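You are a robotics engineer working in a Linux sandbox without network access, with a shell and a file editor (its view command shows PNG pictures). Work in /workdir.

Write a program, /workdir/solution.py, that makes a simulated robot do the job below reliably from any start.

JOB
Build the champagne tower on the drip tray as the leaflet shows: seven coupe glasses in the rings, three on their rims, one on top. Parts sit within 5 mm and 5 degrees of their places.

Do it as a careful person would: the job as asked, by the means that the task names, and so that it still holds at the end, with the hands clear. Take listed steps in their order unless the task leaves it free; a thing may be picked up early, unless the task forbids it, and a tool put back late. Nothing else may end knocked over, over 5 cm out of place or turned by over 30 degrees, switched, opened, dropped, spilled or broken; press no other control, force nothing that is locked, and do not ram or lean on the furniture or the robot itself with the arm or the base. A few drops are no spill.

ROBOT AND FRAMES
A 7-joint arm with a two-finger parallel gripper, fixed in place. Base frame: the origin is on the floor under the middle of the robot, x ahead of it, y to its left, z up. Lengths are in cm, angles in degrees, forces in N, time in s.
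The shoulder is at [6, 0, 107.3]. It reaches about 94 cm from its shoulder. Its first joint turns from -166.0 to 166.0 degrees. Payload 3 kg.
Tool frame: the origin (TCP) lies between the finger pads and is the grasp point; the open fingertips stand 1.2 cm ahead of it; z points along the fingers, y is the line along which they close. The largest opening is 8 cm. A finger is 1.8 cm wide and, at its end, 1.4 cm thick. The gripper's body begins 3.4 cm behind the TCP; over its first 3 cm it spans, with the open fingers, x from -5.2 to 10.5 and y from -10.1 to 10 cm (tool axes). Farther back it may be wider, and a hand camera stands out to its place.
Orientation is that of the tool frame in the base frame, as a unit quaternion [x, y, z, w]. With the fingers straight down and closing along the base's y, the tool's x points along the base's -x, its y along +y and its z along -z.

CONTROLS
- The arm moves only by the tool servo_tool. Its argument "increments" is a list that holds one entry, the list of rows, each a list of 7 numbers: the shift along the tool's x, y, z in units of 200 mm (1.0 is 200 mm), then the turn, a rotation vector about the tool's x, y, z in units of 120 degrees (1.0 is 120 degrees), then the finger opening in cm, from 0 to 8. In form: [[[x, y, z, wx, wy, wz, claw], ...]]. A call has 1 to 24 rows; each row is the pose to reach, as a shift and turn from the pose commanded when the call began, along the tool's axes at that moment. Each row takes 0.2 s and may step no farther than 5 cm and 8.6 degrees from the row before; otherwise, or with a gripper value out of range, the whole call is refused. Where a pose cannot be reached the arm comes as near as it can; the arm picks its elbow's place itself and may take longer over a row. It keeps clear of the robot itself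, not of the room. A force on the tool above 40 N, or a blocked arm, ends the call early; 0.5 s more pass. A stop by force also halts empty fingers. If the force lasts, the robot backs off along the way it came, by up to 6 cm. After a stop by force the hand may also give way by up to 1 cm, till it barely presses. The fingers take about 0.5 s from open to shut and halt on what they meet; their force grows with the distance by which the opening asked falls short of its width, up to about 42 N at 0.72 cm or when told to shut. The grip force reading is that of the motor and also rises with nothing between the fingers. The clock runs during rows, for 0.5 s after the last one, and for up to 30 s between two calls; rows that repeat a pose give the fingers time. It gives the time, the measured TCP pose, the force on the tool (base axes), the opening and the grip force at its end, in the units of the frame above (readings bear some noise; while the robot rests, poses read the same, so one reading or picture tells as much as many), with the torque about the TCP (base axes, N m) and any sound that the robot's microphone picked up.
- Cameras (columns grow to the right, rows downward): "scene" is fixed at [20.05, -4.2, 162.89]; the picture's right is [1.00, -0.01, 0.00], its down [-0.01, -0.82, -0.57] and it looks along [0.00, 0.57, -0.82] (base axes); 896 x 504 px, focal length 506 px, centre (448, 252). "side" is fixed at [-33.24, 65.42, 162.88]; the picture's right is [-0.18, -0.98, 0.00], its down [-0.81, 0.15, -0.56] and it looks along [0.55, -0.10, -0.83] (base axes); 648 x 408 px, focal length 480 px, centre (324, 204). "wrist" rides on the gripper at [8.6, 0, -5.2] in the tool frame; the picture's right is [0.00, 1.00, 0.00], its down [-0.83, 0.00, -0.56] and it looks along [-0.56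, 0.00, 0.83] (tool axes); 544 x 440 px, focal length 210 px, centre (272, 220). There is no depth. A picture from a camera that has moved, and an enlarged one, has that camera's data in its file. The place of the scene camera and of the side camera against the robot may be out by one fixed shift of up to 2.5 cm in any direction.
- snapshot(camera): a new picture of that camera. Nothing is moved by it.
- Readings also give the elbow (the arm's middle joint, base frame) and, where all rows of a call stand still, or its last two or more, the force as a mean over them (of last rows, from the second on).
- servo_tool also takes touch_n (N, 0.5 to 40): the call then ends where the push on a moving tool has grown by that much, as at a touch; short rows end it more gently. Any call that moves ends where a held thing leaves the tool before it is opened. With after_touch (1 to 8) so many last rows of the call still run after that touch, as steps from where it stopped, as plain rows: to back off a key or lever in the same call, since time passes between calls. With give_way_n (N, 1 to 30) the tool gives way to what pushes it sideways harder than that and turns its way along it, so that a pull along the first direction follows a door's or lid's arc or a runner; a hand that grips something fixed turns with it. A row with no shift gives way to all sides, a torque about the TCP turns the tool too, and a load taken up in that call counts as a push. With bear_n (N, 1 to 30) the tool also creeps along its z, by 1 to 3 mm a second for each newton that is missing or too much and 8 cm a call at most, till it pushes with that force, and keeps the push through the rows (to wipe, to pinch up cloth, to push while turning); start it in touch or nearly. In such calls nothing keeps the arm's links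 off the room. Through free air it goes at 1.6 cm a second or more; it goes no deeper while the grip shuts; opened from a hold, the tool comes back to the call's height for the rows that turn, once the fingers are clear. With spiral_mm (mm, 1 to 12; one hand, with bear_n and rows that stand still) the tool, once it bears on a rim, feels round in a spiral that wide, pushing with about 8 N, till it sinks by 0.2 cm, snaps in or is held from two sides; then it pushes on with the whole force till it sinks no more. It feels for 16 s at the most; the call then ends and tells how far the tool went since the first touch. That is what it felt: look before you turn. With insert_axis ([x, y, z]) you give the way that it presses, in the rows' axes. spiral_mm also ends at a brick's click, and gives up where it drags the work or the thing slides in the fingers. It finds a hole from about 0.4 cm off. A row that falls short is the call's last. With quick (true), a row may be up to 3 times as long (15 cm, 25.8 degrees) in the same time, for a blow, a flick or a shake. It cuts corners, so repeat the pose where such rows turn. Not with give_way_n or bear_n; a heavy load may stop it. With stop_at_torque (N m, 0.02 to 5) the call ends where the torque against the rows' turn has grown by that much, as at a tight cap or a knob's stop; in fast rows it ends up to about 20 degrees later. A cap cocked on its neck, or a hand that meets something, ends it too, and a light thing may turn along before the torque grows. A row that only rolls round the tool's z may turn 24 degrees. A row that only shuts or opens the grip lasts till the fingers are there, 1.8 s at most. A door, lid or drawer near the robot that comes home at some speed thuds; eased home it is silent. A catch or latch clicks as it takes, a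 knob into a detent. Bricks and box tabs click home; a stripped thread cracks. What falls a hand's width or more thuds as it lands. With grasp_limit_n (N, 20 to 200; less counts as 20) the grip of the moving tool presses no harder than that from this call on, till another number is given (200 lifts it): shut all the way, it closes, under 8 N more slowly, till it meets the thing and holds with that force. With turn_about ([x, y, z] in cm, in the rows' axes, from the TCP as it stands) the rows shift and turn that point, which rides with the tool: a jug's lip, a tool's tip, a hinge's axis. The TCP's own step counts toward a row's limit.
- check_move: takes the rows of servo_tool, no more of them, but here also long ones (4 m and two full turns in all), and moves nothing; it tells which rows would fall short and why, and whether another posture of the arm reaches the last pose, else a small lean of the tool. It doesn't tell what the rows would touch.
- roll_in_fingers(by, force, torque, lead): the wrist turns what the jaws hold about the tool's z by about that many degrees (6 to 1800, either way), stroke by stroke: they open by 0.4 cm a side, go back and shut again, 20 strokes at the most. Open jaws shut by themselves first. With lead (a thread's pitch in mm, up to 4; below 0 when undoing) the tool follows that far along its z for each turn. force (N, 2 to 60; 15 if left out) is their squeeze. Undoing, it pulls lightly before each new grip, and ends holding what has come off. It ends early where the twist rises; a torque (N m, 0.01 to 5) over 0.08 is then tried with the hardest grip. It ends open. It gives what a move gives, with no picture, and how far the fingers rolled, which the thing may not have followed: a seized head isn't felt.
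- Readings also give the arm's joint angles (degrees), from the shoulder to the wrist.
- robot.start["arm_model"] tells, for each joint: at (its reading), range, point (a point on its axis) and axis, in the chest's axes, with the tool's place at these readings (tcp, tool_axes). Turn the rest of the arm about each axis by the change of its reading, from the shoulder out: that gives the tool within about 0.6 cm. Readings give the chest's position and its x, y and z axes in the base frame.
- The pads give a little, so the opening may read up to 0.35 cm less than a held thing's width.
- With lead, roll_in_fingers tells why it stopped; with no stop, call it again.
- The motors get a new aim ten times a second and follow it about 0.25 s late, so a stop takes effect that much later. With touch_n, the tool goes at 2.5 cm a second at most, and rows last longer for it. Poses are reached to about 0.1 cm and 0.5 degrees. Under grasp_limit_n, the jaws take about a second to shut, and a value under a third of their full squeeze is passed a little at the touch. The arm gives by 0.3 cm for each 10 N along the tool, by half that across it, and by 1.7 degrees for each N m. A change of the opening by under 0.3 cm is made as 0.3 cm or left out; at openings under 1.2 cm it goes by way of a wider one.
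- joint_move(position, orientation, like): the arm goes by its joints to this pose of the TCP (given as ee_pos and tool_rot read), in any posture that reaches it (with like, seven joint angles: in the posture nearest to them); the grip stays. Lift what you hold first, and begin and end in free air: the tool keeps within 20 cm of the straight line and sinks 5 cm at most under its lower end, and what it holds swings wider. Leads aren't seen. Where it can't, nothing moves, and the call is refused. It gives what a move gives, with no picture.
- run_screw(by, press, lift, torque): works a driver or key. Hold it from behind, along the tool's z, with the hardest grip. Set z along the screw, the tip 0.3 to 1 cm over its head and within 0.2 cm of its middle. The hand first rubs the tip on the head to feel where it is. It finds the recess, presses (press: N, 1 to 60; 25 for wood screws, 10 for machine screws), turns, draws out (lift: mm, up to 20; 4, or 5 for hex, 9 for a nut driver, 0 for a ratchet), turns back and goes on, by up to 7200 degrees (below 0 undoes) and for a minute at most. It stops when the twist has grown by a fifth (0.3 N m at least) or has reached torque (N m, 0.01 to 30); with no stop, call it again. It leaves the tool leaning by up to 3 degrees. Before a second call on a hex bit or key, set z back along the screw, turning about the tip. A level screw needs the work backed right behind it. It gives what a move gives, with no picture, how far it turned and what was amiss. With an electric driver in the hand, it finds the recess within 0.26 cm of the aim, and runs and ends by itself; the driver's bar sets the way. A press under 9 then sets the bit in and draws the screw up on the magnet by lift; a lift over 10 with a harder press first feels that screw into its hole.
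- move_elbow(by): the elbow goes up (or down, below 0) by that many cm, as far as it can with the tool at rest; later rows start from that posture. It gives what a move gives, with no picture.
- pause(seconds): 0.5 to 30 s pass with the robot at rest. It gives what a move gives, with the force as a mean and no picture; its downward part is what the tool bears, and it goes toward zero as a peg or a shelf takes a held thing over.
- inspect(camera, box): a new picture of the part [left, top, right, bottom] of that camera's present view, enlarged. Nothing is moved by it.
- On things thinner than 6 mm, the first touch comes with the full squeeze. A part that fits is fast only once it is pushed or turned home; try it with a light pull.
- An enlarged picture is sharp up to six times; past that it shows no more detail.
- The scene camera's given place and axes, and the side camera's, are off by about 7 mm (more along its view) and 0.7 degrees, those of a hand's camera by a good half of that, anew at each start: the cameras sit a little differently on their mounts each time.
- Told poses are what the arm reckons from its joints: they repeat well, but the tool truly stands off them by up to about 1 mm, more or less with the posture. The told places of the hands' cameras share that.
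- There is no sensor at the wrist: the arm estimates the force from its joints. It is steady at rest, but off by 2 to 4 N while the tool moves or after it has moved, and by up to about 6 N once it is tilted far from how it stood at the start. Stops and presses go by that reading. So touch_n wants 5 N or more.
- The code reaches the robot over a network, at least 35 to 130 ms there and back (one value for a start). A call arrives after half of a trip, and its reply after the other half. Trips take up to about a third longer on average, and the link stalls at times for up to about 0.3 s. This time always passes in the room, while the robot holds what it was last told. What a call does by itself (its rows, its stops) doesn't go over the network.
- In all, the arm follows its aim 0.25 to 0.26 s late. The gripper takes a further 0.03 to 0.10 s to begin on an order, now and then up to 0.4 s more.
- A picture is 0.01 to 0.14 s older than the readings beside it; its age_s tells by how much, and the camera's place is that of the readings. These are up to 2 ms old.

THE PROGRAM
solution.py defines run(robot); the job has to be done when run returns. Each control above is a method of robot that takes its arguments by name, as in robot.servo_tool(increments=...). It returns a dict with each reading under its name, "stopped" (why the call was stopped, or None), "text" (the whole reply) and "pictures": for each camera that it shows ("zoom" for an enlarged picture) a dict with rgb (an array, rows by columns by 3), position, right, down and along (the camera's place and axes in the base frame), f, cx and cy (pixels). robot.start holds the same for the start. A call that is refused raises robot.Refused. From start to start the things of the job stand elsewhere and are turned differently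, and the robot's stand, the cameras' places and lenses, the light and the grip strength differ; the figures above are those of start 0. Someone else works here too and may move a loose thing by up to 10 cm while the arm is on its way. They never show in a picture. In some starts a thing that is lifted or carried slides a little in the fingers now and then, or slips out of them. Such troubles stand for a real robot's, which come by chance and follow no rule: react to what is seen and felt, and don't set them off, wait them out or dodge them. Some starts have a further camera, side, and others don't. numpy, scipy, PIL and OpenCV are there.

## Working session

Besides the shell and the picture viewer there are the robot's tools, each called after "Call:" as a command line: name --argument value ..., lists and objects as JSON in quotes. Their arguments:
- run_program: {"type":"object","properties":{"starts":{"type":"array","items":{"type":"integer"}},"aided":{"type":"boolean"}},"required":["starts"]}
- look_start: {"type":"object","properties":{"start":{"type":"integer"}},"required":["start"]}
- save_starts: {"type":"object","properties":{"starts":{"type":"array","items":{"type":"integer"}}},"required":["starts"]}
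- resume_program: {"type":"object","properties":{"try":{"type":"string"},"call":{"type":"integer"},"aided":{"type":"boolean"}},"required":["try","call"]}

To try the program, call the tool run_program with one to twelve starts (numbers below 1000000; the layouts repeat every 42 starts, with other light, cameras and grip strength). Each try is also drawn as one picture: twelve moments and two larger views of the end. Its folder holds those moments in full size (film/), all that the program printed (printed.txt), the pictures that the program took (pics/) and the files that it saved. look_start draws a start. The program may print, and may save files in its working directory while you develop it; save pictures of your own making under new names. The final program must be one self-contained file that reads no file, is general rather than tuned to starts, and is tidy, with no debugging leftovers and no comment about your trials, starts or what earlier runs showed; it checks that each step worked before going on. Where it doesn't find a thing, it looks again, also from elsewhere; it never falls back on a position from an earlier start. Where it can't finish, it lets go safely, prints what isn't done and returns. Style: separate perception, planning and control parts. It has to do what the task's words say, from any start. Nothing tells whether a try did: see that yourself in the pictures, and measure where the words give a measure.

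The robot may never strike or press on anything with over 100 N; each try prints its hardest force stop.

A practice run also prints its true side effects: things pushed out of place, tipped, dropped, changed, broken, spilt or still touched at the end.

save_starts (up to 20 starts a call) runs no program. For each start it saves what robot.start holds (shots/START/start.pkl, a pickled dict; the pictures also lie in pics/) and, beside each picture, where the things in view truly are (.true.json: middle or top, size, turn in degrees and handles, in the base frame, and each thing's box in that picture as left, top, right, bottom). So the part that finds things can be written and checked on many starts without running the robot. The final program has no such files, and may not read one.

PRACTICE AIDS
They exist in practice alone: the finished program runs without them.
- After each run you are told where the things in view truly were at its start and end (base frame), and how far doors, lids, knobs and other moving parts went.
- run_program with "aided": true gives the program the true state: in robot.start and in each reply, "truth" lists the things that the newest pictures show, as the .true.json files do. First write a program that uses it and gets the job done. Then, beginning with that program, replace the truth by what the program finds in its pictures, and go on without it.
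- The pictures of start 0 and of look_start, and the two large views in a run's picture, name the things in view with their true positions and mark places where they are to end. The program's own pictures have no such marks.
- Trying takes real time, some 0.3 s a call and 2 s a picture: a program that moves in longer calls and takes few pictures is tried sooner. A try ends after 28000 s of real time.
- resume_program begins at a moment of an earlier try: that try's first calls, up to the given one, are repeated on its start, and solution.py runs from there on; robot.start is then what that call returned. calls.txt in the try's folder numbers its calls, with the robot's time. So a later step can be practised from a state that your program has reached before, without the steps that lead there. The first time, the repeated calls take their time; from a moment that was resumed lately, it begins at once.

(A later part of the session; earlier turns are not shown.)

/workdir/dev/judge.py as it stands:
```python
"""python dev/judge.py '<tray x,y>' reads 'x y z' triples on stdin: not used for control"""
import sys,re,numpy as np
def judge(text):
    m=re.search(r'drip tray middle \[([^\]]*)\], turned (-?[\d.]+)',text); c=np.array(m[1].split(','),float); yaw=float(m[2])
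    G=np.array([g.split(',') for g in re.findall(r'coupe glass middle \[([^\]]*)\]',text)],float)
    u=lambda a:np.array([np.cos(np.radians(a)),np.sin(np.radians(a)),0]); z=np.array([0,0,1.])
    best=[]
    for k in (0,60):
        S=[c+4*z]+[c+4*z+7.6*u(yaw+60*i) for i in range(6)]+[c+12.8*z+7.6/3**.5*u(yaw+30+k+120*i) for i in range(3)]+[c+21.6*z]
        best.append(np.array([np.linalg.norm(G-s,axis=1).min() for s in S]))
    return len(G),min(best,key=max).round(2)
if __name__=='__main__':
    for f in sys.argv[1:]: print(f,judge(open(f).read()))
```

Call:
run_program --starts '[85,93,95,96,98,99,100,102,111,114,117,120]' --aided false

```text
start 85: the program ran to its end; ended at 636 s after 411 calls; force stops 0; side effects: none; picture: runs/040_start85/film.png
truly, at the start (base frame, cm): drip tray middle [36.1, 45.3, 74.9], turned -45.0 degrees; coupe glass middle [21.1, 58.4, 78.4], turned 129.0 degrees; coupe glass middle [52.1, 30.0, 78.4], turned -49.0 degrees; coupe glass middle [16.3, 49.5, 78.4], turned -45.0 degrees; coupe glass middle [29.8, 26.3, 78.4], turned -41.0 degrees; coupe glass middle [29.0, 65.4, 78.4], turned -55.0 degrees; coupe glass middle [55.3, 39.8, 78.4], turned -45.0 degrees; coupe glass middle [8.1, 44.7, 78.4], turned 133.0 degrees; coupe glass middle [49.2, 20.4, 78.4], turned -45.0 degrees; coupe glass middle [29.6, 81.7, 78.4], turned 58.0 degrees; coupe glass middle [45.3, 10.7, 78.4], turned -146.0 degrees; coupe glass middle [18.3, 33.7, 78.4], turned -133.0 degrees; round balloon middle [60.7, 17.1, 85.2], turned -43.0 degrees; star balloon middle [73.7, 21.4, 88.6], turned -50.0 degrees; heart balloon middle [61.1, 2.6, 84.5], turned -57.0 degrees; tower leaflet middle [54.6, 63.3, 87.3], turned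 -45.0 degrees
truly, at the end (base frame, cm): drip tray middle [36.1, 45.3, 74.9], turned -45.0 degrees; coupe glass middle [40.3, 44.0, 87.7], turned 105.0 degrees; coupe glass middle [34.1, 37.9, 78.9], turned -28.0 degrees; coupe glass middle [28.7, 43.3, 78.9], turned -60.0 degrees; coupe glass middle [41.5, 39.8, 78.9], turned -41.0 degrees; coupe glass middle [43.4, 47.2, 78.9], turned -75.0 degrees; coupe glass middle [35.0, 49.5, 87.7], turned 40.0 degrees; coupe glass middle [30.8, 50.7, 78.9], turned 112.0 degrees; coupe glass middle [35.9, 45.1, 96.5], turned -15.0 degrees; coupe glass middle [36.0, 45.5, 78.9], turned 38.0 degrees; coupe glass middle [33.0, 42.3, 87.7], turned -45.0 degrees; coupe glass middle [38.1, 52.7, 78.9], turned -143.0 degrees; tower leaflet middle [54.6, 63.3, 87.3], turned -45.0 degrees
truly, parts that move: pink favor box inner wall turns from 90 (shut) to 0 (open) degrees: -0 at the start, -0 to -0 on the way, -0 at the end; pink favor box right front ear turns from 90 (shut) to 0 (open) degrees: -0 at the start, -0 to -0 on the way, -0 at the end; pink favor box wall top turns from 90 (shut) to 0 (open) degrees: -0 at the start, -0 to -0 on the way, -0 at the end; pink favor box front wall turns from 90 (shut) to 0 (open) degrees: -0 at the start, -0 to -0 on the way, -0 at the end; pink favor box left front ear turns from 90 (shut) to 0 (open) degrees: -0 at the start, -0 to -0 on the way, -0 at the end
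Looking round again: the glass can't be made out in the fingers.
The tower stands.

start 93: the program ran to its end; ended at 627 s after 395 calls; force stops 0; side effects: none; picture: runs/040_start93/film.png
truly, at the start (base frame, cm): drip tray middle [21.9, 52.3, 74.9], turned -45.0 degrees; coupe glass middle [10.4, 85.9, 78.4], turned -40.0 degrees; coupe glass middle [33.7, 30.5, 78.4], turned -37.0 degrees; coupe glass middle [-0.7, 57.9, 78.4], turned -139.0 degrees; coupe glass middle [28.9, 20.3, 78.4], turned -144.0 degrees; coupe glass middle [16.4, 71.4, 78.4], turned -45.0 degrees; coupe glass middle [41.9, 46.7, 78.4], turned -41.0 degrees; coupe glass middle [10.4, 36.4, 78.4], turned 123.0 degrees; coupe glass middle [56.5, 42.7, 78.4], turned -36.0 degrees; coupe glass middle [7.0, 66.7, 78.4], turned -135.0 degrees; coupe glass middle [46.3, 35.4, 78.4], turned -36.0 degrees; coupe glass middle [1.1, 46.3, 78.4], turned -48.0 degrees; round balloon middle [46.6, 24.1, 85.2], turned -43.0 degrees; star balloon middle [59.5, 28.4, 88.6], turned -50.0 degrees; heart balloon middle [46.9, 9.6, 84.5], turned -57.0 degrees; tower leaflet middle [43.6, 70.0, 87.3], turned -44.0 degrees
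truly, at the end (base frame, cm): drip tray middle [21.9, 52.3, 74.9], turned -45.0 degrees; coupe glass middle [29.3, 54.4, 78.9], turned 110.0 degrees; coupe glass middle [26.2, 51.2, 87.7], turned -17.0 degrees; coupe glass middle [20.0, 44.9, 78.9], turned -165.0 degrees; coupe glass middle [21.9, 52.4, 78.9], turned -109.0 degrees; coupe glass middle [21.9, 52.2, 96.5], turned -50.0 degrees; coupe glass middle [18.9, 49.2, 87.7], turned -20.0 degrees; coupe glass middle [16.6, 57.7, 78.9], turned 123.0 degrees; coupe glass middle [27.3, 47.0, 78.9], turned -100.0 degrees; coupe glass middle [20.9, 56.5, 87.7], turned -149.0 degrees; coupe glass middle [23.7, 59.7, 78.9], turned 5.0 degrees; coupe glass middle [14.5, 50.4, 78.9], turned -63.0 degrees; tower leaflet middle [43.6, 70.0, 87.3], turned -44.0 degrees
truly, parts that move: pink favor box inner wall turns from 90 (shut) to 0 (open) degrees: -0 at the start, -0 to -0 on the way, -0 at the end; pink favor box wall top turns from 90 (shut) to 0 (open) degrees: -0 at the start, -0 to -0 on the way, -0 at the end; pink favor box right front ear turns from 90 (shut) to 0 (open) degrees: -0 at the start, -0 to -0 on the way, -0 at the end; pink favor box front wall turns from 90 (shut) to 0 (open) degrees: -0 at the start, -0 to -0 on the way, -0 at the end; pink favor box left front ear turns from 90 (shut) to 0 (open) degrees: -0 at the start, -0 to -0 on the way, -0 at the end
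Looking round again: the fingers did not close on the glass.
The tower stands.

start 95: the program ran to its end; ended at 543 s after 312 calls; force stops 0; side effects: none; picture: runs/040_start95/film.png
truly, at the start (base frame, cm): drip tray middle [32.5, 41.7, 74.9], turned -45.0 degrees; coupe glass middle [10.1, 56.6, 78.4], turned 53.0 degrees; coupe glass middle [46.6, 27.0, 78.4], turned -45.0 degrees; coupe glass middle [12.7, 45.9, 78.4], turned -45.0 degrees; coupe glass middle [38.7, 22.3, 78.4], turned -134.0 degrees; coupe glass middle [22.0, 62.4, 78.4], turned -68.0 degrees; coupe glass middle [22.2, 24.5, 78.4], turned 124.0 degrees; coupe glass middle [-1.7, 53.1, 78.4], turned 25.0 degrees; coupe glass middle [44.8, 6.4, 78.4], turned -62.0 degrees; coupe glass middle [22.6, 78.1, 78.4], turned 8.0 degrees; coupe glass middle [53.3, 34.9, 78.4], turned 160.0 degrees; coupe glass middle [14.1, 35.4, 78.4], turned -49.0 degrees; truffle pack middle [3.5, 64.3, 74.9], turned 41.0 degrees; tower leaflet middle [52.7, 59.5, 87.3], turned -47.0 degrees; pink favor box inner wall middle [-2.7, 72.7, 74.1], turned to -0.0 degrees (shut 90.0, open 0.0)
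truly, at the end (base frame, cm): drip tray middle [32.5, 41.7, 74.9], turned -45.0 degrees; coupe glass middle [27.2, 47.2, 78.9], turned 34.0 degrees; coupe glass middle [36.8, 40.5, 87.7], turned -25.0 degrees; coupe glass middle [34.5, 49.1, 78.9], turned -65.0 degrees; coupe glass middle [25.2, 39.6, 78.9], turned -104.0 degrees; coupe glass middle [31.4, 46.0, 87.7], turned -84.0 degrees; coupe glass middle [30.6, 34.4, 78.9], turned 124.0 degrees; coupe glass middle [38.0, 36.4, 78.9], turned -25.0 degrees; coupe glass middle [29.5, 38.6, 87.7], turned -12.0 degrees; coupe glass middle [32.5, 41.6, 78.9], turned -12.0 degrees; coupe glass middle [32.6, 41.7, 96.5], turned 180.0 degrees; coupe glass middle [39.9, 43.7, 78.9], turned -74.0 degrees; tower leaflet middle [52.7, 59.5, 87.3], turned -47.0 degrees
truly, parts that move: pink favor box inner wall turns from 90 (shut) to 0 (open) degrees: -0 at the start, -0 to -0 on the way, -0 at the end; pink favor box right front ear turns from 90 (shut) to 0 (open) degrees: -0 at the start, -0 to -0 on the way, -0 at the end; pink favor box wall top turns from 90 (shut) to 0 (open) degrees: -0 at the start, -0 to -0 on the way, -0 at the end; pink favor box front wall turns from 90 (shut) to 0 (open) degrees: -0 at the start, -0 to -0 on the way, -0 at the end; pink favor box left front ear turns from 90 (shut) to 0 (open) degrees: -0 at the start, -0 to -0 on the way, -0 at the end
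The tower stands.

start 96: the program ran to its end; ended at 535 s after 319 calls; force stops 0; side effects: none; picture: runs/040_start96/film.png
truly, at the start (base frame, cm): drip tray middle [32.5, 41.7, 74.9], turned -45.0 degrees; coupe glass middle [18.6, 55.8, 78.4], turned -50.0 degrees; coupe glass middle [46.4, 25.9, 78.4], turned -46.0 degrees; coupe glass middle [8.0, 40.1, 78.4], turned 123.0 degrees; coupe glass middle [31.3, 14.2, 78.4], turned -130.0 degrees; coupe glass middle [26.5, 61.6, 78.4], turned -51.0 degrees; coupe glass middle [51.7, 36.2, 78.4], turned -45.0 degrees; coupe glass middle [6.4, 54.3, 78.4], turned -64.0 degrees; coupe glass middle [41.6, 10.3, 78.4], turned 52.0 degrees; coupe glass middle [19.7, 73.5, 78.4], turned 6.0 degrees; coupe glass middle [57.7, 28.5, 78.4], turned -56.0 degrees; coupe glass middle [18.5, 28.2, 78.4], turned -173.0 degrees; round balloon middle [57.2, 13.5, 85.2], turned -43.0 degrees; heart balloon middle [57.6, -1.0, 84.5], turned -57.0 degrees; star balloon middle [70.2, 17.8, 88.6], turned -50.0 degrees
truly, at the end (base frame, cm): drip tray middle [32.5, 41.7, 74.9], turned -45.0 degrees; coupe glass middle [27.2, 47.1, 78.9], turned -60.0 degrees; coupe glass middle [30.5, 34.3, 78.9], turned -26.0 degrees; coupe glass middle [39.8, 43.6, 78.9], turned 88.0 degrees; coupe glass middle [37.9, 36.3, 78.9], turned 128.0 degrees; coupe glass middle [31.4, 45.9, 87.7], turned -6.0 degrees; coupe glass middle [32.4, 41.6, 96.5], turned -25.0 degrees; coupe glass middle [34.5, 48.9, 78.9], turned -94.0 degrees; coupe glass middle [36.7, 40.4, 87.7], turned 87.0 degrees; coupe glass middle [25.1, 39.7, 78.9], turned -9.0 degrees; coupe glass middle [29.3, 38.5, 87.7], turned 49.0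 degrees; coupe glass middle [32.5, 41.7, 78.9], turned 177.0 degrees; tower leaflet middle [53.2, 58.5, 87.3], turned -41.0 degrees
truly, parts that move: pink favor box inner wall turns from 90 (shut) to 0 (open) degrees: -0 at the start, -0 to -0 on the way, -0 at the end; pink favor box wall top turns from 90 (shut) to 0 (open) degrees: -0 at the start, -0 to -0 on the way, -0 at the end; pink favor box right front ear turns from 90 (shut) to 0 (open) degrees: -0 at the start, -0 to -0 on the way, -0 at the end; pink favor box front wall turns from 90 (shut) to 0 (open) degrees: -0 at the start, -0 to -0 on the way, -0 at the end; pink favor box left front ear turns from 90 (shut) to 0 (open) degrees: -0 at the start, -0 to -0 on the way, -0 at the end
The tower stands.

start 98: the program ran to its end; ended at 841 s after 494 calls; force stops 0; side effects: none; picture: runs/040_start98/film.png
truly, at the start (base frame, cm): drip tray middle [41.6, 41.5, 74.9], turned -46.0 degrees; coupe glass middle [12.7, 42.1, 78.4], turned 22.0 degrees; coupe glass middle [53.6, 27.0, 78.4], turned -45.0 degrees; coupe glass middle [30.7, 23.5, 78.4], turned 138.0 degrees; coupe glass middle [41.6, 14.5, 78.4], turned -54.0 degrees; coupe glass middle [32.3, 63.2, 78.4], turned -66.0 degrees; coupe glass middle [75.1, 32.2, 78.4], turned 36.0 degrees; coupe glass middle [5.3, 51.6, 78.4], turned -149.0 degrees; coupe glass middle [52.7, 16.8, 78.4], turned -45.0 degrees; coupe glass middle [29.0, 79.4, 78.4], turned -55.0 degrees; coupe glass middle [67.5, 25.0, 78.4], turned -57.0 degrees; coupe glass middle [17.4, 56.2, 78.4], turned -28.0 degrees; round balloon middle [64.2, 13.5, 85.2], turned -43.0 degrees; star balloon middle [77.2, 17.8, 88.6], turned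 -50.0 degrees; heart balloon middle [64.6, -1.0, 84.5], turned -57.0 degrees; tower leaflet middle [61.5, 61.0, 87.3], turned -43.0 degrees
truly, at the end (base frame, cm): drip tray middle [41.6, 41.5, 74.9], turned -46.0 degrees; coupe glass middle [48.9, 43.3, 78.9], turned -13.0 degrees; coupe glass middle [40.5, 45.6, 87.7], turned -21.0 degrees; coupe glass middle [43.7, 48.7, 78.9], turned 148.0 degrees; coupe glass middle [45.8, 40.2, 87.7], turned -29.0 degrees; coupe glass middle [38.4, 38.3, 87.7], turned -87.0 degrees; coupe glass middle [41.6, 41.3, 78.9], turned 61.0 degrees; coupe glass middle [34.2, 39.6, 78.9], turned 175.0 degrees; coupe glass middle [41.6, 41.3, 96.5], turned 4.0 degrees; coupe glass middle [39.5, 34.1, 78.9], turned -31.0 degrees; coupe glass middle [46.9, 36.0, 78.9], turned -2.0 degrees; coupe glass middle [36.4, 46.9, 78.9], turned -48.0 degrees; tower leaflet middle [61.5, 61.0, 87.3], turned -43.0 degrees
truly, parts that move: pink favor box inner wall turns from 90 (shut) to 0 (open) degrees: -0 at the start, -0 to -0 on the way, -0 at the end; pink favor box wall top turns from 90 (shut) to 0 (open) degrees: -0 at the start, -0 to -0 on the way, -0 at the end; pink favor box right front ear turns from 90 (shut) to 0 (open) degrees: -0 at the start, -0 to -0 on the way, -0 at the end; pink favor box front wall turns from 90 (shut) to 0 (open) degrees: -0 at the start, -0 to -0 on the way, -0 at the end; pink favor box left front ear turns from 90 (shut) to 0 (open) degrees: -0 at the start, -0 to -0 on the way, -0 at the end
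Looking round again: the glass has slipped out of the fingers.
The tower stands.

start 99: the program ran to its end; ended at 550 s after 322 calls; force stops 0; side effects: none; picture: runs/040_start99/film.png
truly, at the start (base frame, cm): drip tray middle [57.5, 21.5, 74.9], turned -90.0 degrees; coupe glass middle [53.9, 47.7, 78.4], turned -114.0 degrees; coupe glass middle [57.0, -3.8, 78.4], turned -107.0 degrees; coupe glass middle [38.3, 31.9, 78.4], turned 156.0 degrees; coupe glass middle [46.0, 3.3, 78.4], turned -86.0 degrees; coupe glass middle [68.2, 41.0, 78.4], turned -78.0 degrees; coupe glass middle [66.8, 3.8, 78.4], turned -92.0 degrees; coupe glass middle [42.5, 46.3, 78.4], turned 180.0 degrees; coupe glass middle [46.0, -7.1, 78.4], turned -29.0 degrees; coupe glass middle [72.4, 58.6, 78.4], turned -179.0 degrees; coupe glass middle [74.9, -10.1, 78.4], turned -174.0 degrees; coupe glass middle [37.3, 21.0, 78.4], turned 72.0 degrees; truffle pack middle [53.0, 58.0, 74.9], turned -4.0 degrees
truly, at the end (base frame, cm): drip tray middle [57.5, 21.5, 74.9], turned -90.0 degrees; coupe glass middle [59.7, 25.3, 87.7], turned -134.0 degrees; coupe glass middle [57.6, 21.5, 78.9], turned -77.0 degrees; coupe glass middle [57.6, 29.1, 78.9], turned 142.0 degrees; coupe glass middle [59.7, 17.7, 87.7], turned -71.0 degrees; coupe glass middle [53.0, 21.6, 87.7], turned -88.0 degrees; coupe glass middle [50.9, 25.3, 78.9], turned -67.0 degrees; coupe glass middle [50.8, 17.8, 78.9], turned 150.0 degrees; coupe glass middle [57.4, 21.5, 96.5], turned 6.0 degrees; coupe glass middle [64.0, 17.7, 78.9], turned -34.0 degrees; coupe glass middle [57.4, 14.0, 78.9], turned 31.0 degrees; coupe glass middle [64.1, 25.3, 78.9], turned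 62.0 degrees; tower leaflet middle [84.5, 20.2, 87.3], turned -89.0 degrees
truly, parts that move: pink favor box inner wall turns from 90 (shut) to 0 (open) degrees: -0 at the start, -0 to -0 on the way, -0 at the end; pink favor box wall top turns from 90 (shut) to 0 (open) degrees: -0 at the start, -0 to -0 on the way, -0 at the end; pink favor box right front ear turns from 90 (shut) to 0 (open) degrees: -0 at the start, -0 to -0 on the way, -0 at the end; pink favor box front wall turns from 90 (shut) to 0 (open) degrees: -0 at the start, -0 to -0 on the way, -0 at the end; pink favor box left front ear turns from 90 (shut) to 0 (open) degrees: -0 at the start, -0 to -0 on the way, -0 at the end
The tower stands.

start 100: the program ran to its end; ended at 544 s after 324 calls; force stops 0; side effects: none; picture: runs/040_start100/film.png
truly, at the start (base frame, cm): drip tray middle [48.5, 12.7, 74.9], turned -95.0 degrees; coupe glass middle [42.6, 39.7, 78.4], turned -91.0 degrees; coupe glass middle [47.0, -11.4, 78.4], turned -90.0 degrees; coupe glass middle [29.8, 33.1, 78.4], turned -158.0 degrees; coupe glass middle [36.2, -6.4, 78.4], turned -88.0 degrees; coupe glass middle [58.8, 33.5, 78.4], turned -160.0 degrees; coupe glass middle [57.6, -7.2, 78.4], turned -87.0 degrees; coupe glass middle [29.1, 13.2, 78.4], turned -4.0 degrees; coupe glass middle [33.6, -18.0, 78.4], turned -134.0 degrees; coupe glass middle [55.2, 47.9, 78.4], turned 82.0 degrees; coupe glass middle [57.8, -18.0, 78.4], turned -44.0 degrees; coupe glass middle [30.4, 46.4, 78.4], turned -78.0 degrees; round balloon middle [45.0, -25.9, 85.2], turned -88.0 degrees; tower leaflet middle [76.4, 8.3, 87.3], turned -89.0 degrees; star balloon middle [57.2, -32.0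, 88.6], turned -95.0 degrees
truly, at the end (base frame, cm): drip tray middle [48.5, 12.7, 74.9], turned -95.0 degrees; coupe glass middle [42.2, 17.1, 78.9], turned -111.0 degrees; coupe glass middle [50.9, 16.2, 87.7], turned -55.0 degrees; coupe glass middle [54.5, 8.3, 78.9], turned 157.0 degrees; coupe glass middle [48.5, 12.7, 78.9], turned -58.0 degrees; coupe glass middle [49.1, 20.3, 78.9], turned -165.0 degrees; coupe glass middle [50.3, 8.7, 87.7], turned -68.0 degrees; coupe glass middle [47.7, 5.1, 78.9], turned -94.0 degrees; coupe glass middle [43.9, 13.1, 87.7], turned -84.0 degrees; coupe glass middle [48.4, 12.6, 96.5], turned 51.0 degrees; coupe glass middle [41.4, 9.5, 78.9], turned -10.0 degrees; coupe glass middle [55.3, 15.9, 78.9], turned -123.0 degrees
truly, parts that move: pink favor box inner wall turns from 90 (shut) to 0 (open) degrees: -0 at the start, -0 to -0 on the way, -0 at the end; pink favor box right front ear turns from 90 (shut) to 0 (open) degrees: -0 at the start, -0 to -0 on the way, -0 at the end; pink favor box wall top turns from 90 (shut) to 0 (open) degrees: -0 at the start, -0 to -0 on the way, -0 at the end; pink favor box front wall turns from 90 (shut) to 0 (open) degrees: -0 at the start, -0 to -0 on the way, -0 at the end; pink favor box left front ear turns from 90 (shut) to 0 (open) degrees: -0 at the start, -0 to -0 on the way, -0 at the end
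The tower stands.

start 102: the program ran to its end; ended at 544 s after 317 calls; force stops 0; side effects: none; picture: runs/040_start102/film.png
truly, at the start (base frame, cm): drip tray middle [36.1, 52.3, 74.9], turned -45.0 degrees; coupe glass middle [21.8, 64.7, 78.4], turned -43.0 degrees; coupe glass middle [50.3, 34.7, 78.4], turned -26.0 degrees; coupe glass middle [16.3, 56.5, 78.4], turned -45.0 degrees; coupe glass middle [34.6, 27.1, 78.4], turned -33.0 degrees; coupe glass middle [29.1, 72.6, 78.4], turned -37.0 degrees; coupe glass middle [55.7, 46.5, 78.4], turned -44.0 degrees; coupe glass middle [7.3, 63.1, 78.4], turned -46.0 degrees; coupe glass middle [46.0, 21.7, 78.4], turned -95.0 degrees; coupe glass middle [23.2, 84.5, 78.4], turned 43.0 degrees; coupe glass middle [64.3, 37.9, 78.4], turned 160.0 degrees; coupe glass middle [20.7, 40.5, 78.4], turned 11.0 degrees; round balloon middle [60.7, 24.1, 85.2], turned -43.0 degrees; heart balloon middle [61.1, 9.6, 84.5], turned -57.0 degrees; star balloon middle [73.7, 28.4, 88.6], turned -50.0 degrees; stand hub middle [67.5, 0.4, 76.9], turned -35.0 degrees
truly, at the end (base frame, cm): drip tray middle [36.1, 52.3, 74.9], turned -45.0 degrees; coupe glass middle [40.3, 51.1, 87.7], turned -63.0 degrees; coupe glass middle [34.0, 45.0, 78.9], turned -8.0 degrees; coupe glass middle [28.6, 50.3, 78.9], turned -60.0 degrees; coupe glass middle [30.7, 57.6, 78.9], turned -8.0 degrees; coupe glass middle [34.9, 56.5, 87.7], turned -47.0 degrees; coupe glass middle [36.0, 52.1, 96.5], turned -24.0 degrees; coupe glass middle [38.0, 59.6, 78.9], turned -76.0 degrees; coupe glass middle [32.9, 49.1, 87.7], turned -65.0 degrees; coupe glass middle [41.5, 46.9, 78.9], turned 148.0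 degrees; coupe glass middle [36.0, 52.3, 78.9], turned -175.0 degrees; coupe glass middle [43.4, 54.2, 78.9], turned -4.0 degrees
truly, parts that move: pink favor box inner wall turns from 90 (shut) to 0 (open) degrees: -0 at the start, -0 to -0 on the way, -0 at the end; pink favor box wall top turns from 90 (shut) to 0 (open) degrees: -0 at the start, -0 to -0 on the way, -0 at the end; pink favor box right front ear turns from 90 (shut) to 0 (open) degrees: -0 at the start, -0 to -0 on the way, -0 at the end; pink favor box left front ear turns from 90 (shut) to 0 (open) degrees: -0 at the start, -0 to -0 on the way, -0 at the end; pink favor box front wall turns from 90 (shut) to 0 (open) degrees: -0 at the start, -0 to -0 on the way, -0 at the end
The tower stands.

start 111: the program ran to its end; ended at 620 s after 390 calls; force stops 0; side effects: none; picture: runs/040_start111/film.png
truly, at the start (base frame, cm): drip tray middle [52.3, -29.0, 74.9], turned -135.0 degrees; coupe glass middle [64.2, -14.5, 78.4], turned -137.0 degrees; coupe glass middle [36.7, -42.7, 78.4], turned -126.0 degrees; coupe glass middle [53.5, -2.3, 78.4], turned -140.0 degrees; coupe glass middle [29.7, -25.6, 78.4], turned -143.0 degrees; coupe glass middle [73.3, -22.2, 78.4], turned -152.0 degrees; coupe glass middle [46.7, -49.1, 78.4], turned -132.0 degrees; coupe glass middle [69.2, -6.9, 78.4], turned -137.0 degrees; coupe glass middle [25.8, -37.8, 78.4], turned -126.0 degrees; coupe glass middle [93.0, -19.3, 78.4], turned 28.0 degrees; coupe glass middle [47.8, -65.6, 78.4], turned -90.0 degrees; coupe glass middle [38.7, -15.4, 78.4], turned -1.0 degrees; tower leaflet middle [73.1, -46.0, 87.3], turned -138.0 degrees; truffle pack middle [75.0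, 0.0, 74.9], turned -49.0 degrees; round balloon middle [24.1, -53.6, 85.2], turned -133.0 degrees
truly, at the end (base frame, cm): drip tray middle [52.3, -29.0, 74.9], turned -135.0 degrees; coupe glass middle [57.7, -23.6, 78.9], turned -147.0 degrees; coupe glass middle [59.6, -31.0, 78.9], turned -101.0 degrees; coupe glass middle [47.0, -34.3, 78.9], turned -175.0 degrees; coupe glass middle [54.2, -36.3, 78.9], turned -133.0 degrees; coupe glass middle [56.6, -27.9, 87.7], turned -116.0 degrees; coupe glass middle [49.2, -25.8, 87.7], turned -112.0 degrees; coupe glass middle [51.0, -33.2, 87.7], turned -154.0 degrees; coupe glass middle [50.4, -21.6, 78.9], turned -91.0 degrees; coupe glass middle [52.3, -28.9, 78.9], turned 9.0 degrees; coupe glass middle [52.3, -29.0, 96.5], turned -65.0 degrees; coupe glass middle [44.9, -27.0, 78.9], turned -11.0 degrees; tower leaflet middle [73.1, -46.0, 87.3], turned -138.0 degrees
truly, parts that move: pink favor box inner wall turns from 90 (shut) to 0 (open) degrees: -0 at the start, -0 to -0 on the way, -0 at the end; pink favor box right front ear turns from 90 (shut) to 0 (open) degrees: -0 at the start, -0 to -0 on the way, -0 at the end; pink favor box wall top turns from 90 (shut) to 0 (open) degrees: -0 at the start, -0 to -0 on the way, -0 at the end; pink favor box front wall turns from 90 (shut) to 0 (open) degrees: -0 at the start, -0 to -0 on the way, -0 at the end; pink favor box left front ear turns from 90 (shut) to 0 (open) degrees: -0 at the start, -0 to -0 on the way, -0 at the end; pink favor box right side turns from 90 (shut) to 0 (open) degrees: -0 at the start, -0 to -0 on the way, -0 at the end
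Looking round again: the fingers did not close on the glass.
The tower stands.

start 114: the program ran to its end; ended at 522 s after 314 calls; force stops 0; side effects: none; picture: runs/040_start114/film.png
truly, at the start (base frame, cm): drip tray middle [39.6, 48.8, 74.9], turned -45.0 degrees; coupe glass middle [25.7, 62.4, 78.4], turned -39.0 degrees; coupe glass middle [51.6, 32.6, 78.4], turned 40.0 degrees; coupe glass middle [30.1, 31.5, 78.4], turned -124.0 degrees; coupe glass middle [44.9, 24.9, 78.4], turned 138.0 degrees; coupe glass middle [33.9, 68.3, 78.4], turned -47.0 degrees; coupe glass middle [59.7, 41.7, 78.4], turned -58.0 degrees; coupe glass middle [4.1, 60.9, 78.4], turned -32.0 degrees; coupe glass middle [54.0, 14.3, 78.4], turned -16.0 degrees; coupe glass middle [22.4, 79.3, 78.4], turned 147.0 degrees; coupe glass middle [76.5, 40.6, 78.4], turned 164.0 degrees; coupe glass middle [15.5, 54.7, 78.4], turned 175.0 degrees; truffle pack middle [10.6, 71.4, 74.9], turned 41.0 degrees
truly, at the end (base frame, cm): drip tray middle [39.6, 48.8, 74.9], turned -45.0 degrees; coupe glass middle [44.9, 43.4, 78.9], turned -64.0 degrees; coupe glass middle [43.8, 47.6, 87.7], turned 54.0 degrees; coupe glass middle [38.4, 52.9, 87.7], turned -119.0 degrees; coupe glass middle [41.6, 56.1, 78.9], turned 162.0 degrees; coupe glass middle [36.4, 45.7, 87.7], turned -62.0 degrees; coupe glass middle [46.9, 50.7, 78.9], turned -48.0 degrees; coupe glass middle [32.1, 46.8, 78.9], turned -62.0 degrees; coupe glass middle [39.4, 48.7, 96.5], turned 24.0 degrees; coupe glass middle [39.6, 48.7, 78.9], turned 128.0 degrees; coupe glass middle [37.6, 41.4, 78.9], turned -111.0 degrees; coupe glass middle [34.2, 54.2, 78.9], turned 160.0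 degrees; tower leaflet middle [57.1, 69.1, 87.3], turned -50.0 degrees
truly, parts that move: pink favor box inner wall turns from 90 (shut) to 0 (open) degrees: -0 at the start, -0 to -0 on the way, -0 at the end; pink favor box right front ear turns from 90 (shut) to 0 (open) degrees: -0 at the start, -0 to -0 on the way, -0 at the end; pink favor box wall top turns from 90 (shut) to 0 (open) degrees: -0 at the start, -0 to -0 on the way, -0 at the end; pink favor box front wall turns from 90 (shut) to 0 (open) degrees: -0 at the start, -0 to -0 on the way, -0 at the end; pink favor box left front ear turns from 90 (shut) to 0 (open) degrees: -0 at the start, -0 to -0 on the way, -0 at the end
The tower stands.

start 117: the program ran to its end; ended at 540 s after 316 calls; force stops 0; side effects: none; picture: runs/040_start117/film.png
truly, at the start (base frame, cm): drip tray middle [21.9, 52.3, 74.9], turned -45.0 degrees; coupe glass middle [7.3, 64.8, 78.4], turned -47.0 degrees; coupe glass middle [34.4, 33.3, 78.4], turned -49.0 degrees; coupe glass middle [-1.5, 58.3, 78.4], turned -13.0 degrees; coupe glass middle [25.1, 27.5, 78.4], turned -90.0 degrees; coupe glass middle [15.7, 70.8, 78.4], turned -45.0 degrees; coupe glass middle [41.1, 46.8, 78.4], turned -45.0 degrees; coupe glass middle [-13.1, 61.5, 78.4], turned -49.0 degrees; coupe glass middle [36.6, 20.4, 78.4], turned 164.0 degrees; coupe glass middle [20.6, 84.8, 78.4], turned 112.0 degrees; coupe glass middle [49.5, 40.5, 78.4], turned -173.0 degrees; coupe glass middle [1.9, 45.3, 78.4], turned -46.0 degrees; truffle pack middle [-7.1, 75.0, 74.9], turned 41.0 degrees; pink favor box left front ear middle [-26.1, 79.8, 74.1], turned to -0.0 degrees (shut 90.0, open 0.0);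 pink favor box inner wall middle [-13.3, 83.3, 74.1], turned to -0.0 degrees (shut 90.0, open 0.0)
truly, at the end (base frame, cm): drip tray middle [21.9, 52.3, 74.9], turned -45.0 degrees; coupe glass middle [16.6, 57.8, 78.9], turned -56.0 degrees; coupe glass middle [14.5, 50.4, 78.9], turned -18.0 degrees; coupe glass middle [26.2, 51.0, 87.7], turned -43.0 degrees; coupe glass middle [20.9, 56.5, 87.7], turned -70.0 degrees; coupe glass middle [29.3, 54.1, 78.9], turned -60.0 degrees; coupe glass middle [18.8, 49.2, 87.7], turned -25.0 degrees; coupe glass middle [27.3, 47.0, 78.9], turned -89.0 degrees; coupe glass middle [21.8, 52.2, 96.5], turned -156.0 degrees; coupe glass middle [19.9, 45.0, 78.9], turned 127.0 degrees; coupe glass middle [21.9, 52.2, 78.9], turned -143.0 degrees; coupe glass middle [23.9, 59.6, 78.9], turned -71.0 degrees
truly, parts that move: pink favor box left front ear turns from 90 (shut) to 0 (open) degrees: -0 at the start, -0 to -0 on the way, -0 at the end; pink favor box inner wall turns from 90 (shut) to 0 (open) degrees: -0 at the start, -0 to -0 on the way, -0 at the end; pink favor box wall top turns from 90 (shut) to 0 (open) degrees: -0 at the start, -0 to -0 on the way, -0 at the end; pink favor box right front ear turns from 90 (shut) to 0 (open) degrees: -0 at the start, -0 to -0 on the way, -0 at the end; pink favor box front wall turns from 90 (shut) to 0 (open) degrees: -0 at the start, -0 to -0 on the way, -0 at the end
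The tower stands.

start 120: the program ran to its end; ended at 518 s after 316 calls; force stops 0; side effects: none; picture: runs/040_start120/film.png
truly, at the start (base frame, cm): drip tray middle [36.1, 45.3, 74.9], turned -45.0 degrees; coupe glass middle [19.9, 55.2, 78.4], turned -49.0 degrees; coupe glass middle [52.8, 27.5, 78.4], turned -107.0 degrees; coupe glass middle [9.1, 44.5, 78.4], turned 79.0 degrees; coupe glass middle [34.9, 21.0, 78.4], turned -60.0 degrees; coupe glass middle [24.4, 65.1, 78.4], turned -55.0 degrees; coupe glass middle [55.8, 39.3, 78.4], turned -48.0 degrees; coupe glass middle [11.1, 58.2, 78.4], turned -45.0 degrees; coupe glass middle [51.5, 12.2, 78.4], turned -117.0 degrees; coupe glass middle [21.3, 80.0, 78.4], turned 156.0 degrees; coupe glass middle [69.4, 35.6, 78.4], turned -171.0 degrees; coupe glass middle [23.6, 26.3, 78.4], turned 16.0 degrees; round balloon middle [60.7, 17.1, 85.2], turned -43.0 degrees; star balloon middle [73.7, 21.3, 88.6], turned -50.0 degrees; tower leaflet middle [52.4, 65.9, 87.3], turned -42.0 degrees; heart balloon middle [61.1, 2.6, 84.5], turned -57.0 degrees
truly, at the end (base frame, cm): drip tray middle [36.1, 45.3, 74.9], turned -45.0 degrees; coupe glass middle [40.2, 44.0, 87.7], turned -73.0 degrees; coupe glass middle [34.9, 49.4, 87.7], turned -77.0 degrees; coupe glass middle [30.7, 50.6, 78.9], turned 44.0 degrees; coupe glass middle [38.0, 52.6, 78.9], turned -34.0 degrees; coupe glass middle [28.7, 43.3, 78.9], turned -70.0 degrees; coupe glass middle [32.8, 42.1, 87.7], turned -28.0 degrees; coupe glass middle [34.0, 37.9, 78.9], turned -76.0 degrees; coupe glass middle [43.4, 47.2, 78.9], turned -78.0 degrees; coupe glass middle [41.5, 39.8, 78.9], turned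 -130.0 degrees; coupe glass middle [36.0, 45.2, 96.5], turned -141.0 degrees; coupe glass middle [36.0, 45.3, 78.9], turned 16.0 degrees; tower leaflet middle [52.4, 65.9, 87.3], turned -42.0 degrees
truly, parts that move: pink favor box inner wall turns from 90 (shut) to 0 (open) degrees: -0 at the start, -0 to -0 on the way, -0 at the end; pink favor box wall top turns from 90 (shut) to 0 (open) degrees: -0 at the start, -0 to -0 on the way, -0 at the end; pink favor box right front ear turns from 90 (shut) to 0 (open) degrees: -0 at the start, -0 to -0 on the way, -0 at the end; pink favor box front wall turns from 90 (shut) to 0 (open) degrees: -0 at the start, -0 to -0 on the way, -0 at the end; pink favor box left front ear turns from 90 (shut) to 0 (open) degrees: -0 at the start, -0 to -0 on the way, -0 at the end
The tower stands.
```

```bash
cd /workdir; cat > /tmp/j.py <<'E'
import sys; sys.path.insert(0,'/workdir/dev')
from judge import judge
D={
85:"36.1 45.3 -45|40.3 44.0 87.7;34.1 37.9 78.9;28.7 43.3 78.9;41.5 39.8 78.9;43.4 47.2 78.9;35.0 49.5 87.7;30.8 50.7 78.9;35.9 45.1 96.5;36.0 45.5 78.9;33.0 42.3 87.7;38.1 52.7 78.9",
93:"21.9 52.3 -45|29.3 54.4 78.9;26.2 51.2 87.7;20.0 44.9 78.9;21.9 52.4 78.9;21.9 52.2 96.5;18.9 49.2 87.7;16.6 57.7 78.9;27.3 47.0 78.9;20.9 56.5 87.7;23.7 59.7 78.9;14.5 50.4 78.9",
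95:"32.5 41.7 -45|27.2 47.2 78.9;36.8 40.5 87.7;34.5 49.1 78.9;25.2 39.6 78.9;31.4 46.0 87.7;30.6 34.4 78.9;38.0 36.4 78.9;29.5 38.6 87.7;32.5 41.6 78.9;32.6 41.7 96.5;39.9 43.7 78.9",
96:"32.5 41.7 -45|27.2 47.1 78.9;30.5 34.3 78.9;39.8 43.6 78.9;37.9 36.3 78.9;31.4 45.9 87.7;32.4 41.6 96.5;34.5 48.9 78.9;36.7 40.4 87.7;25.1 39.7 78.9;29.3 38.5 87.7;32.5 41.7 78.9",
98:"41.6 41.5 -46|48.9 43.3 78.9;40.5 45.6 87.7;43.7 48.7 78.9;45.8 40.2 87.7;38.4 38.3 87.7;41.6 41.3 78.9;34.2 39.6 78.9;41.6 41.3 96.5;39.5 34.1 78.9;46.9 36.0 78.9;36.4 46.9 78.9",
99:"57.5 21.5 -90|59.7 25.3 87.7;57.6 21.5 78.9;57.6 29.1 78.9;59.7 17.7 87.7;53.0 21.6 87.7;50.9 25.3 78.9;50.8 17.8 78.9;57.4 21.5 96.5;64.0 17.7 78.9;57.4 14.0 78.9;64.1 25.3 78.9",
100:"48.5 12.7 -95|42.2 17.1 78.9;50.9 16.2 87.7;54.5 8.3 78.9;48.5 12.7 78.9;49.1 20.3 78.9;50.3 8.7 87.7;47.7 5.1 78.9;43.9 13.1 87.7;48.4 12.6 96.5;41.4 9.5 78.9;55.3 15.9 78.9",
102:"36.1 52.3 -45|40.3 51.1 87.7;34.0 45.0 78.9;28.6 50.3 78.9;30.7 57.6 78.9;34.9 56.5 87.7;36.0 52.1 96.5;38.0 59.6 78.9;32.9 49.1 87.7;41.5 46.9 78.9;36.0 52.3 78.9;43.4 54.2 78.9",
111:"52.3 -29.0 -135|57.7 -23.6 78.9;59.6 -31.0 78.9;47.0 -34.3 78.9;54.2 -36.3 78.9;56.6 -27.9 87.7;49.2 -25.8 87.7;51.0 -33.2 87.7;50.4 -21.6 78.9;52.3 -28.9 78.9;52.3 -29.0 96.5;44.9 -27.0 78.9",
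114:"39.6 48.8 -45|44.9 43.4 78.9;43.8 47.6 87.7;38.4 52.9 87.7;41.6 56.1 78.9;36.4 45.7 87.7;46.9 50.7 78.9;32.1 46.8 78.9;39.4 48.7 96.5;39.6 48.7 78.9;37.6 41.4 78.9;34.2 54.2 78.9",
117:"21.9 52.3 -45|16.6 57.8 78.9;14.5 50.4 78.9;26.2 51.0 87.7;20.9 56.5 87.7;29.3 54.1 78.9;18.8 49.2 87.7;27.3 47.0 78.9;21.8 52.2 96.5;19.9 45.0 78.9;21.9 52.2 78.9;23.9 59.6 78.9",
120:"36.1 45.3 -45|40.2 44.0 87.7;34.9 49.4 87.7;30.7 50.6 78.9;38.0 52.6 78.9;28.7 43.3 78.9;32.8 42.1 87.7;34.0 37.9 78.9;43.4 47.2 78.9;41.5 39.8 78.9;36.0 45.2 96.5;36.0 45.3 78.9"}
for k,v in D.items():
    t,g=v.split('|'); x,y,a=t.split()
    text=f"drip tray middle [{x}, {y}, 74.9], turned {a} "+' '.join('coupe glass middle [%s]'%p.replace(' ',', ') for p in g.split(';'))
    n,e=judge(text); print(k,n,e.max(),e)
E
python /tmp/j.py
```

```text
85 11 0.28 [0.22 0.13 0.08 0.07 0.08 0.07 0.07 0.17 0.05 0.1  0.28]
93 11 0.18 [0.1  0.08 0.15 0.18 0.08 0.09 0.09 0.07 0.14 0.1  0.1 ]
95 11 0.15 [0.1  0.15 0.07 0.07 0.15 0.14 0.08 0.09 0.07 0.1  0.1 ]
96 11 0.17 [0.   0.04 0.08 0.14 0.08 0.07 0.07 0.17 0.05 0.14 0.14]
98 11 0.2 [0.2  0.04 0.08 0.11 0.1  0.07 0.09 0.09 0.16 0.16 0.2 ]
99 11 0.15 [0.1  0.14 0.08 0.02 0.1  0.02 0.15 0.01 0.01 0.15 0.1 ]
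100 11 0.23 [0.   0.14 0.23 0.09 0.07 0.08 0.21 0.06 0.15 0.23 0.14]
102 11 0.22 [0.1  0.04 0.08 0.08 0.08 0.16 0.14 0.07 0.07 0.14 0.22]
111 11 0.17 [0.1  0.1  0.08 0.05 0.04 0.09 0.07 0.17 0.07 0.1  0.  ]
114 11 0.22 [0.1  0.08 0.08 0.05 0.04 0.16 0.07 0.07 0.15 0.1  0.22]
117 11 0.18 [0.1  0.08 0.18 0.05 0.15 0.09 0.05 0.18 0.14 0.   0.14]
120 11 0.22 [0.1  0.13 0.08 0.08 0.08 0.07 0.15 0.21 0.15 0.22 0.14]
```

View /workdir/runs/040_start98/film.png

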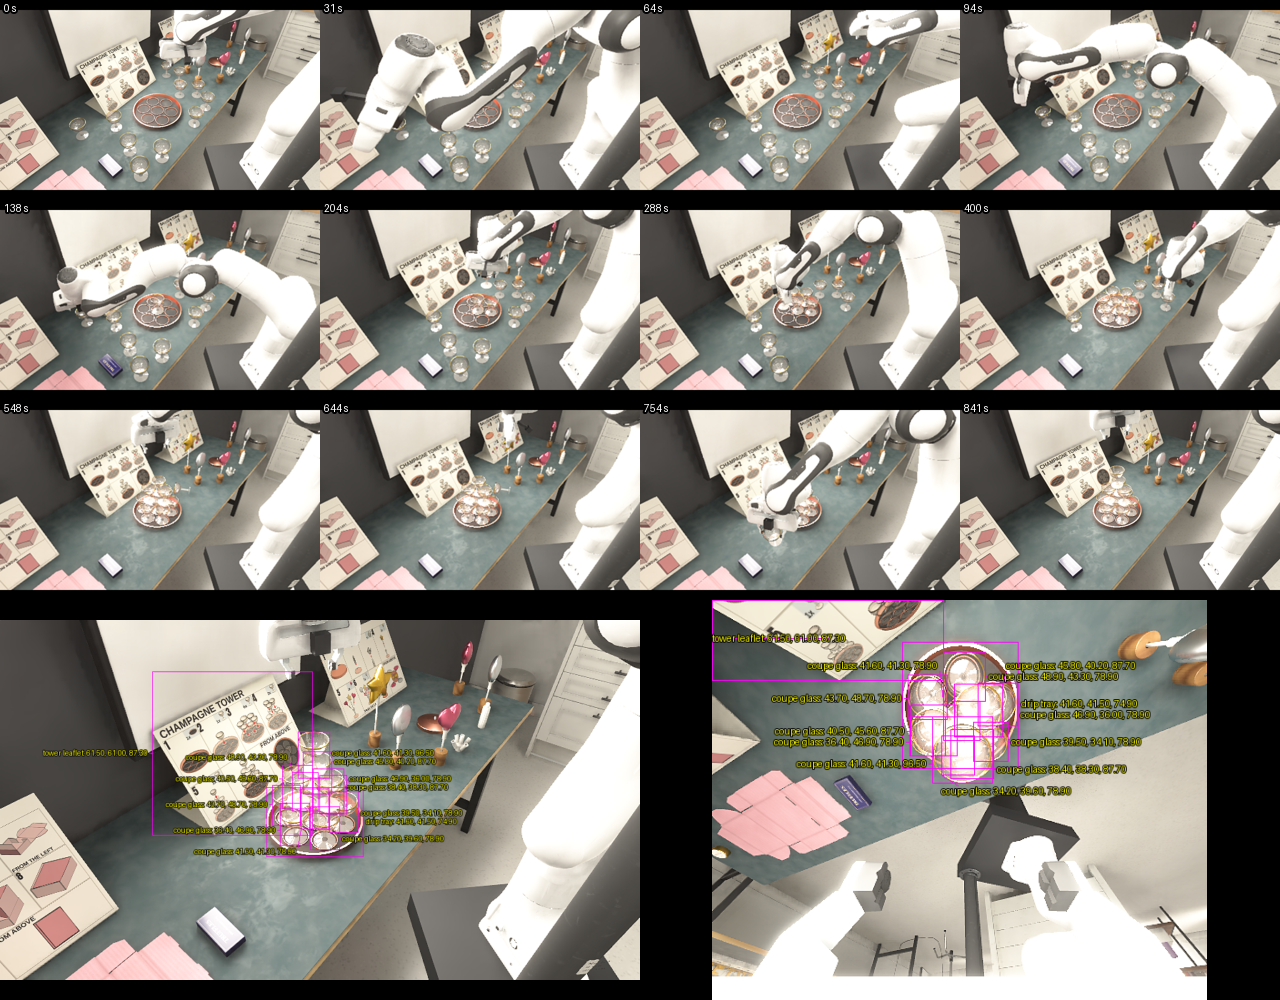

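View /workdir/runs/040_start85/film.png

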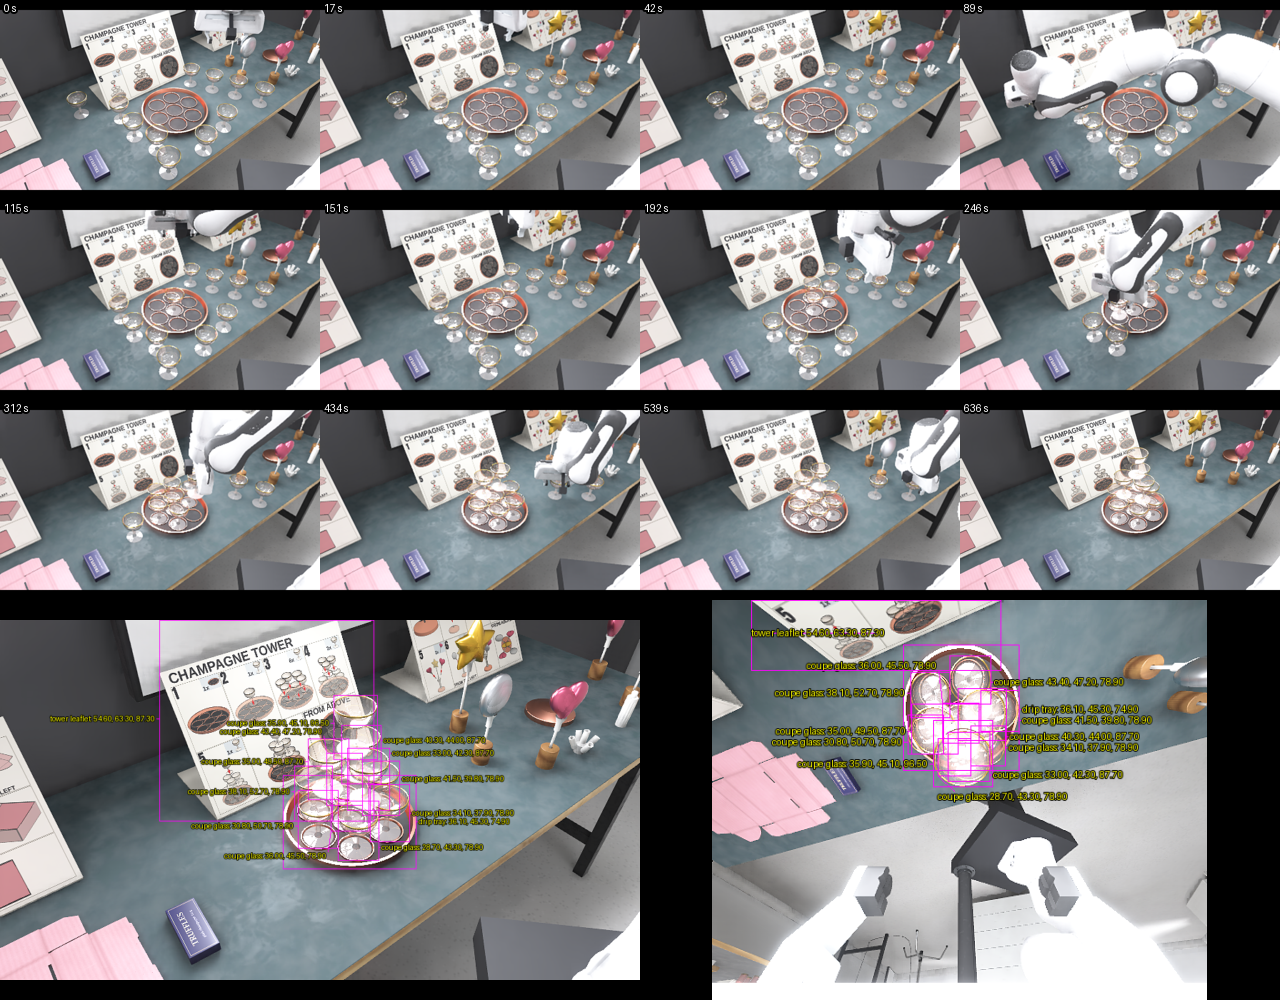

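```bash
cd /workdir && md5sum solution.py && wc -l solution.py && python3 -m py_compile solution.py && grep -nE "open\(|pickle|truth|np\.load|imwrite|\.save\(" solution.py; ls -d runs/040_* ; for s in 85 93 98 111; do echo "=== $s"; cat runs/040_start$s/printed.txt | head -40; done
```

```text
fc3cab65a5ce9fcef4b1e021354d42e2  solution.py
1747 solution.py
runs/040_start100
runs/040_start102
runs/040_start111
runs/040_start114
runs/040_start117
runs/040_start120
runs/040_start85
runs/040_start93
runs/040_start95
runs/040_start96
runs/040_start98
runs/040_start99
=== 85
Looking round again: the glass can't be made out in the fingers.
The tower stands.
=== 93
Looking round again: the fingers did not close on the glass.
The tower stands.
=== 98
Looking round again: the glass has slipped out of the fingers.
The tower stands.
=== 111
Looking round again: the fingers did not close on the glass.
The tower stands.
```

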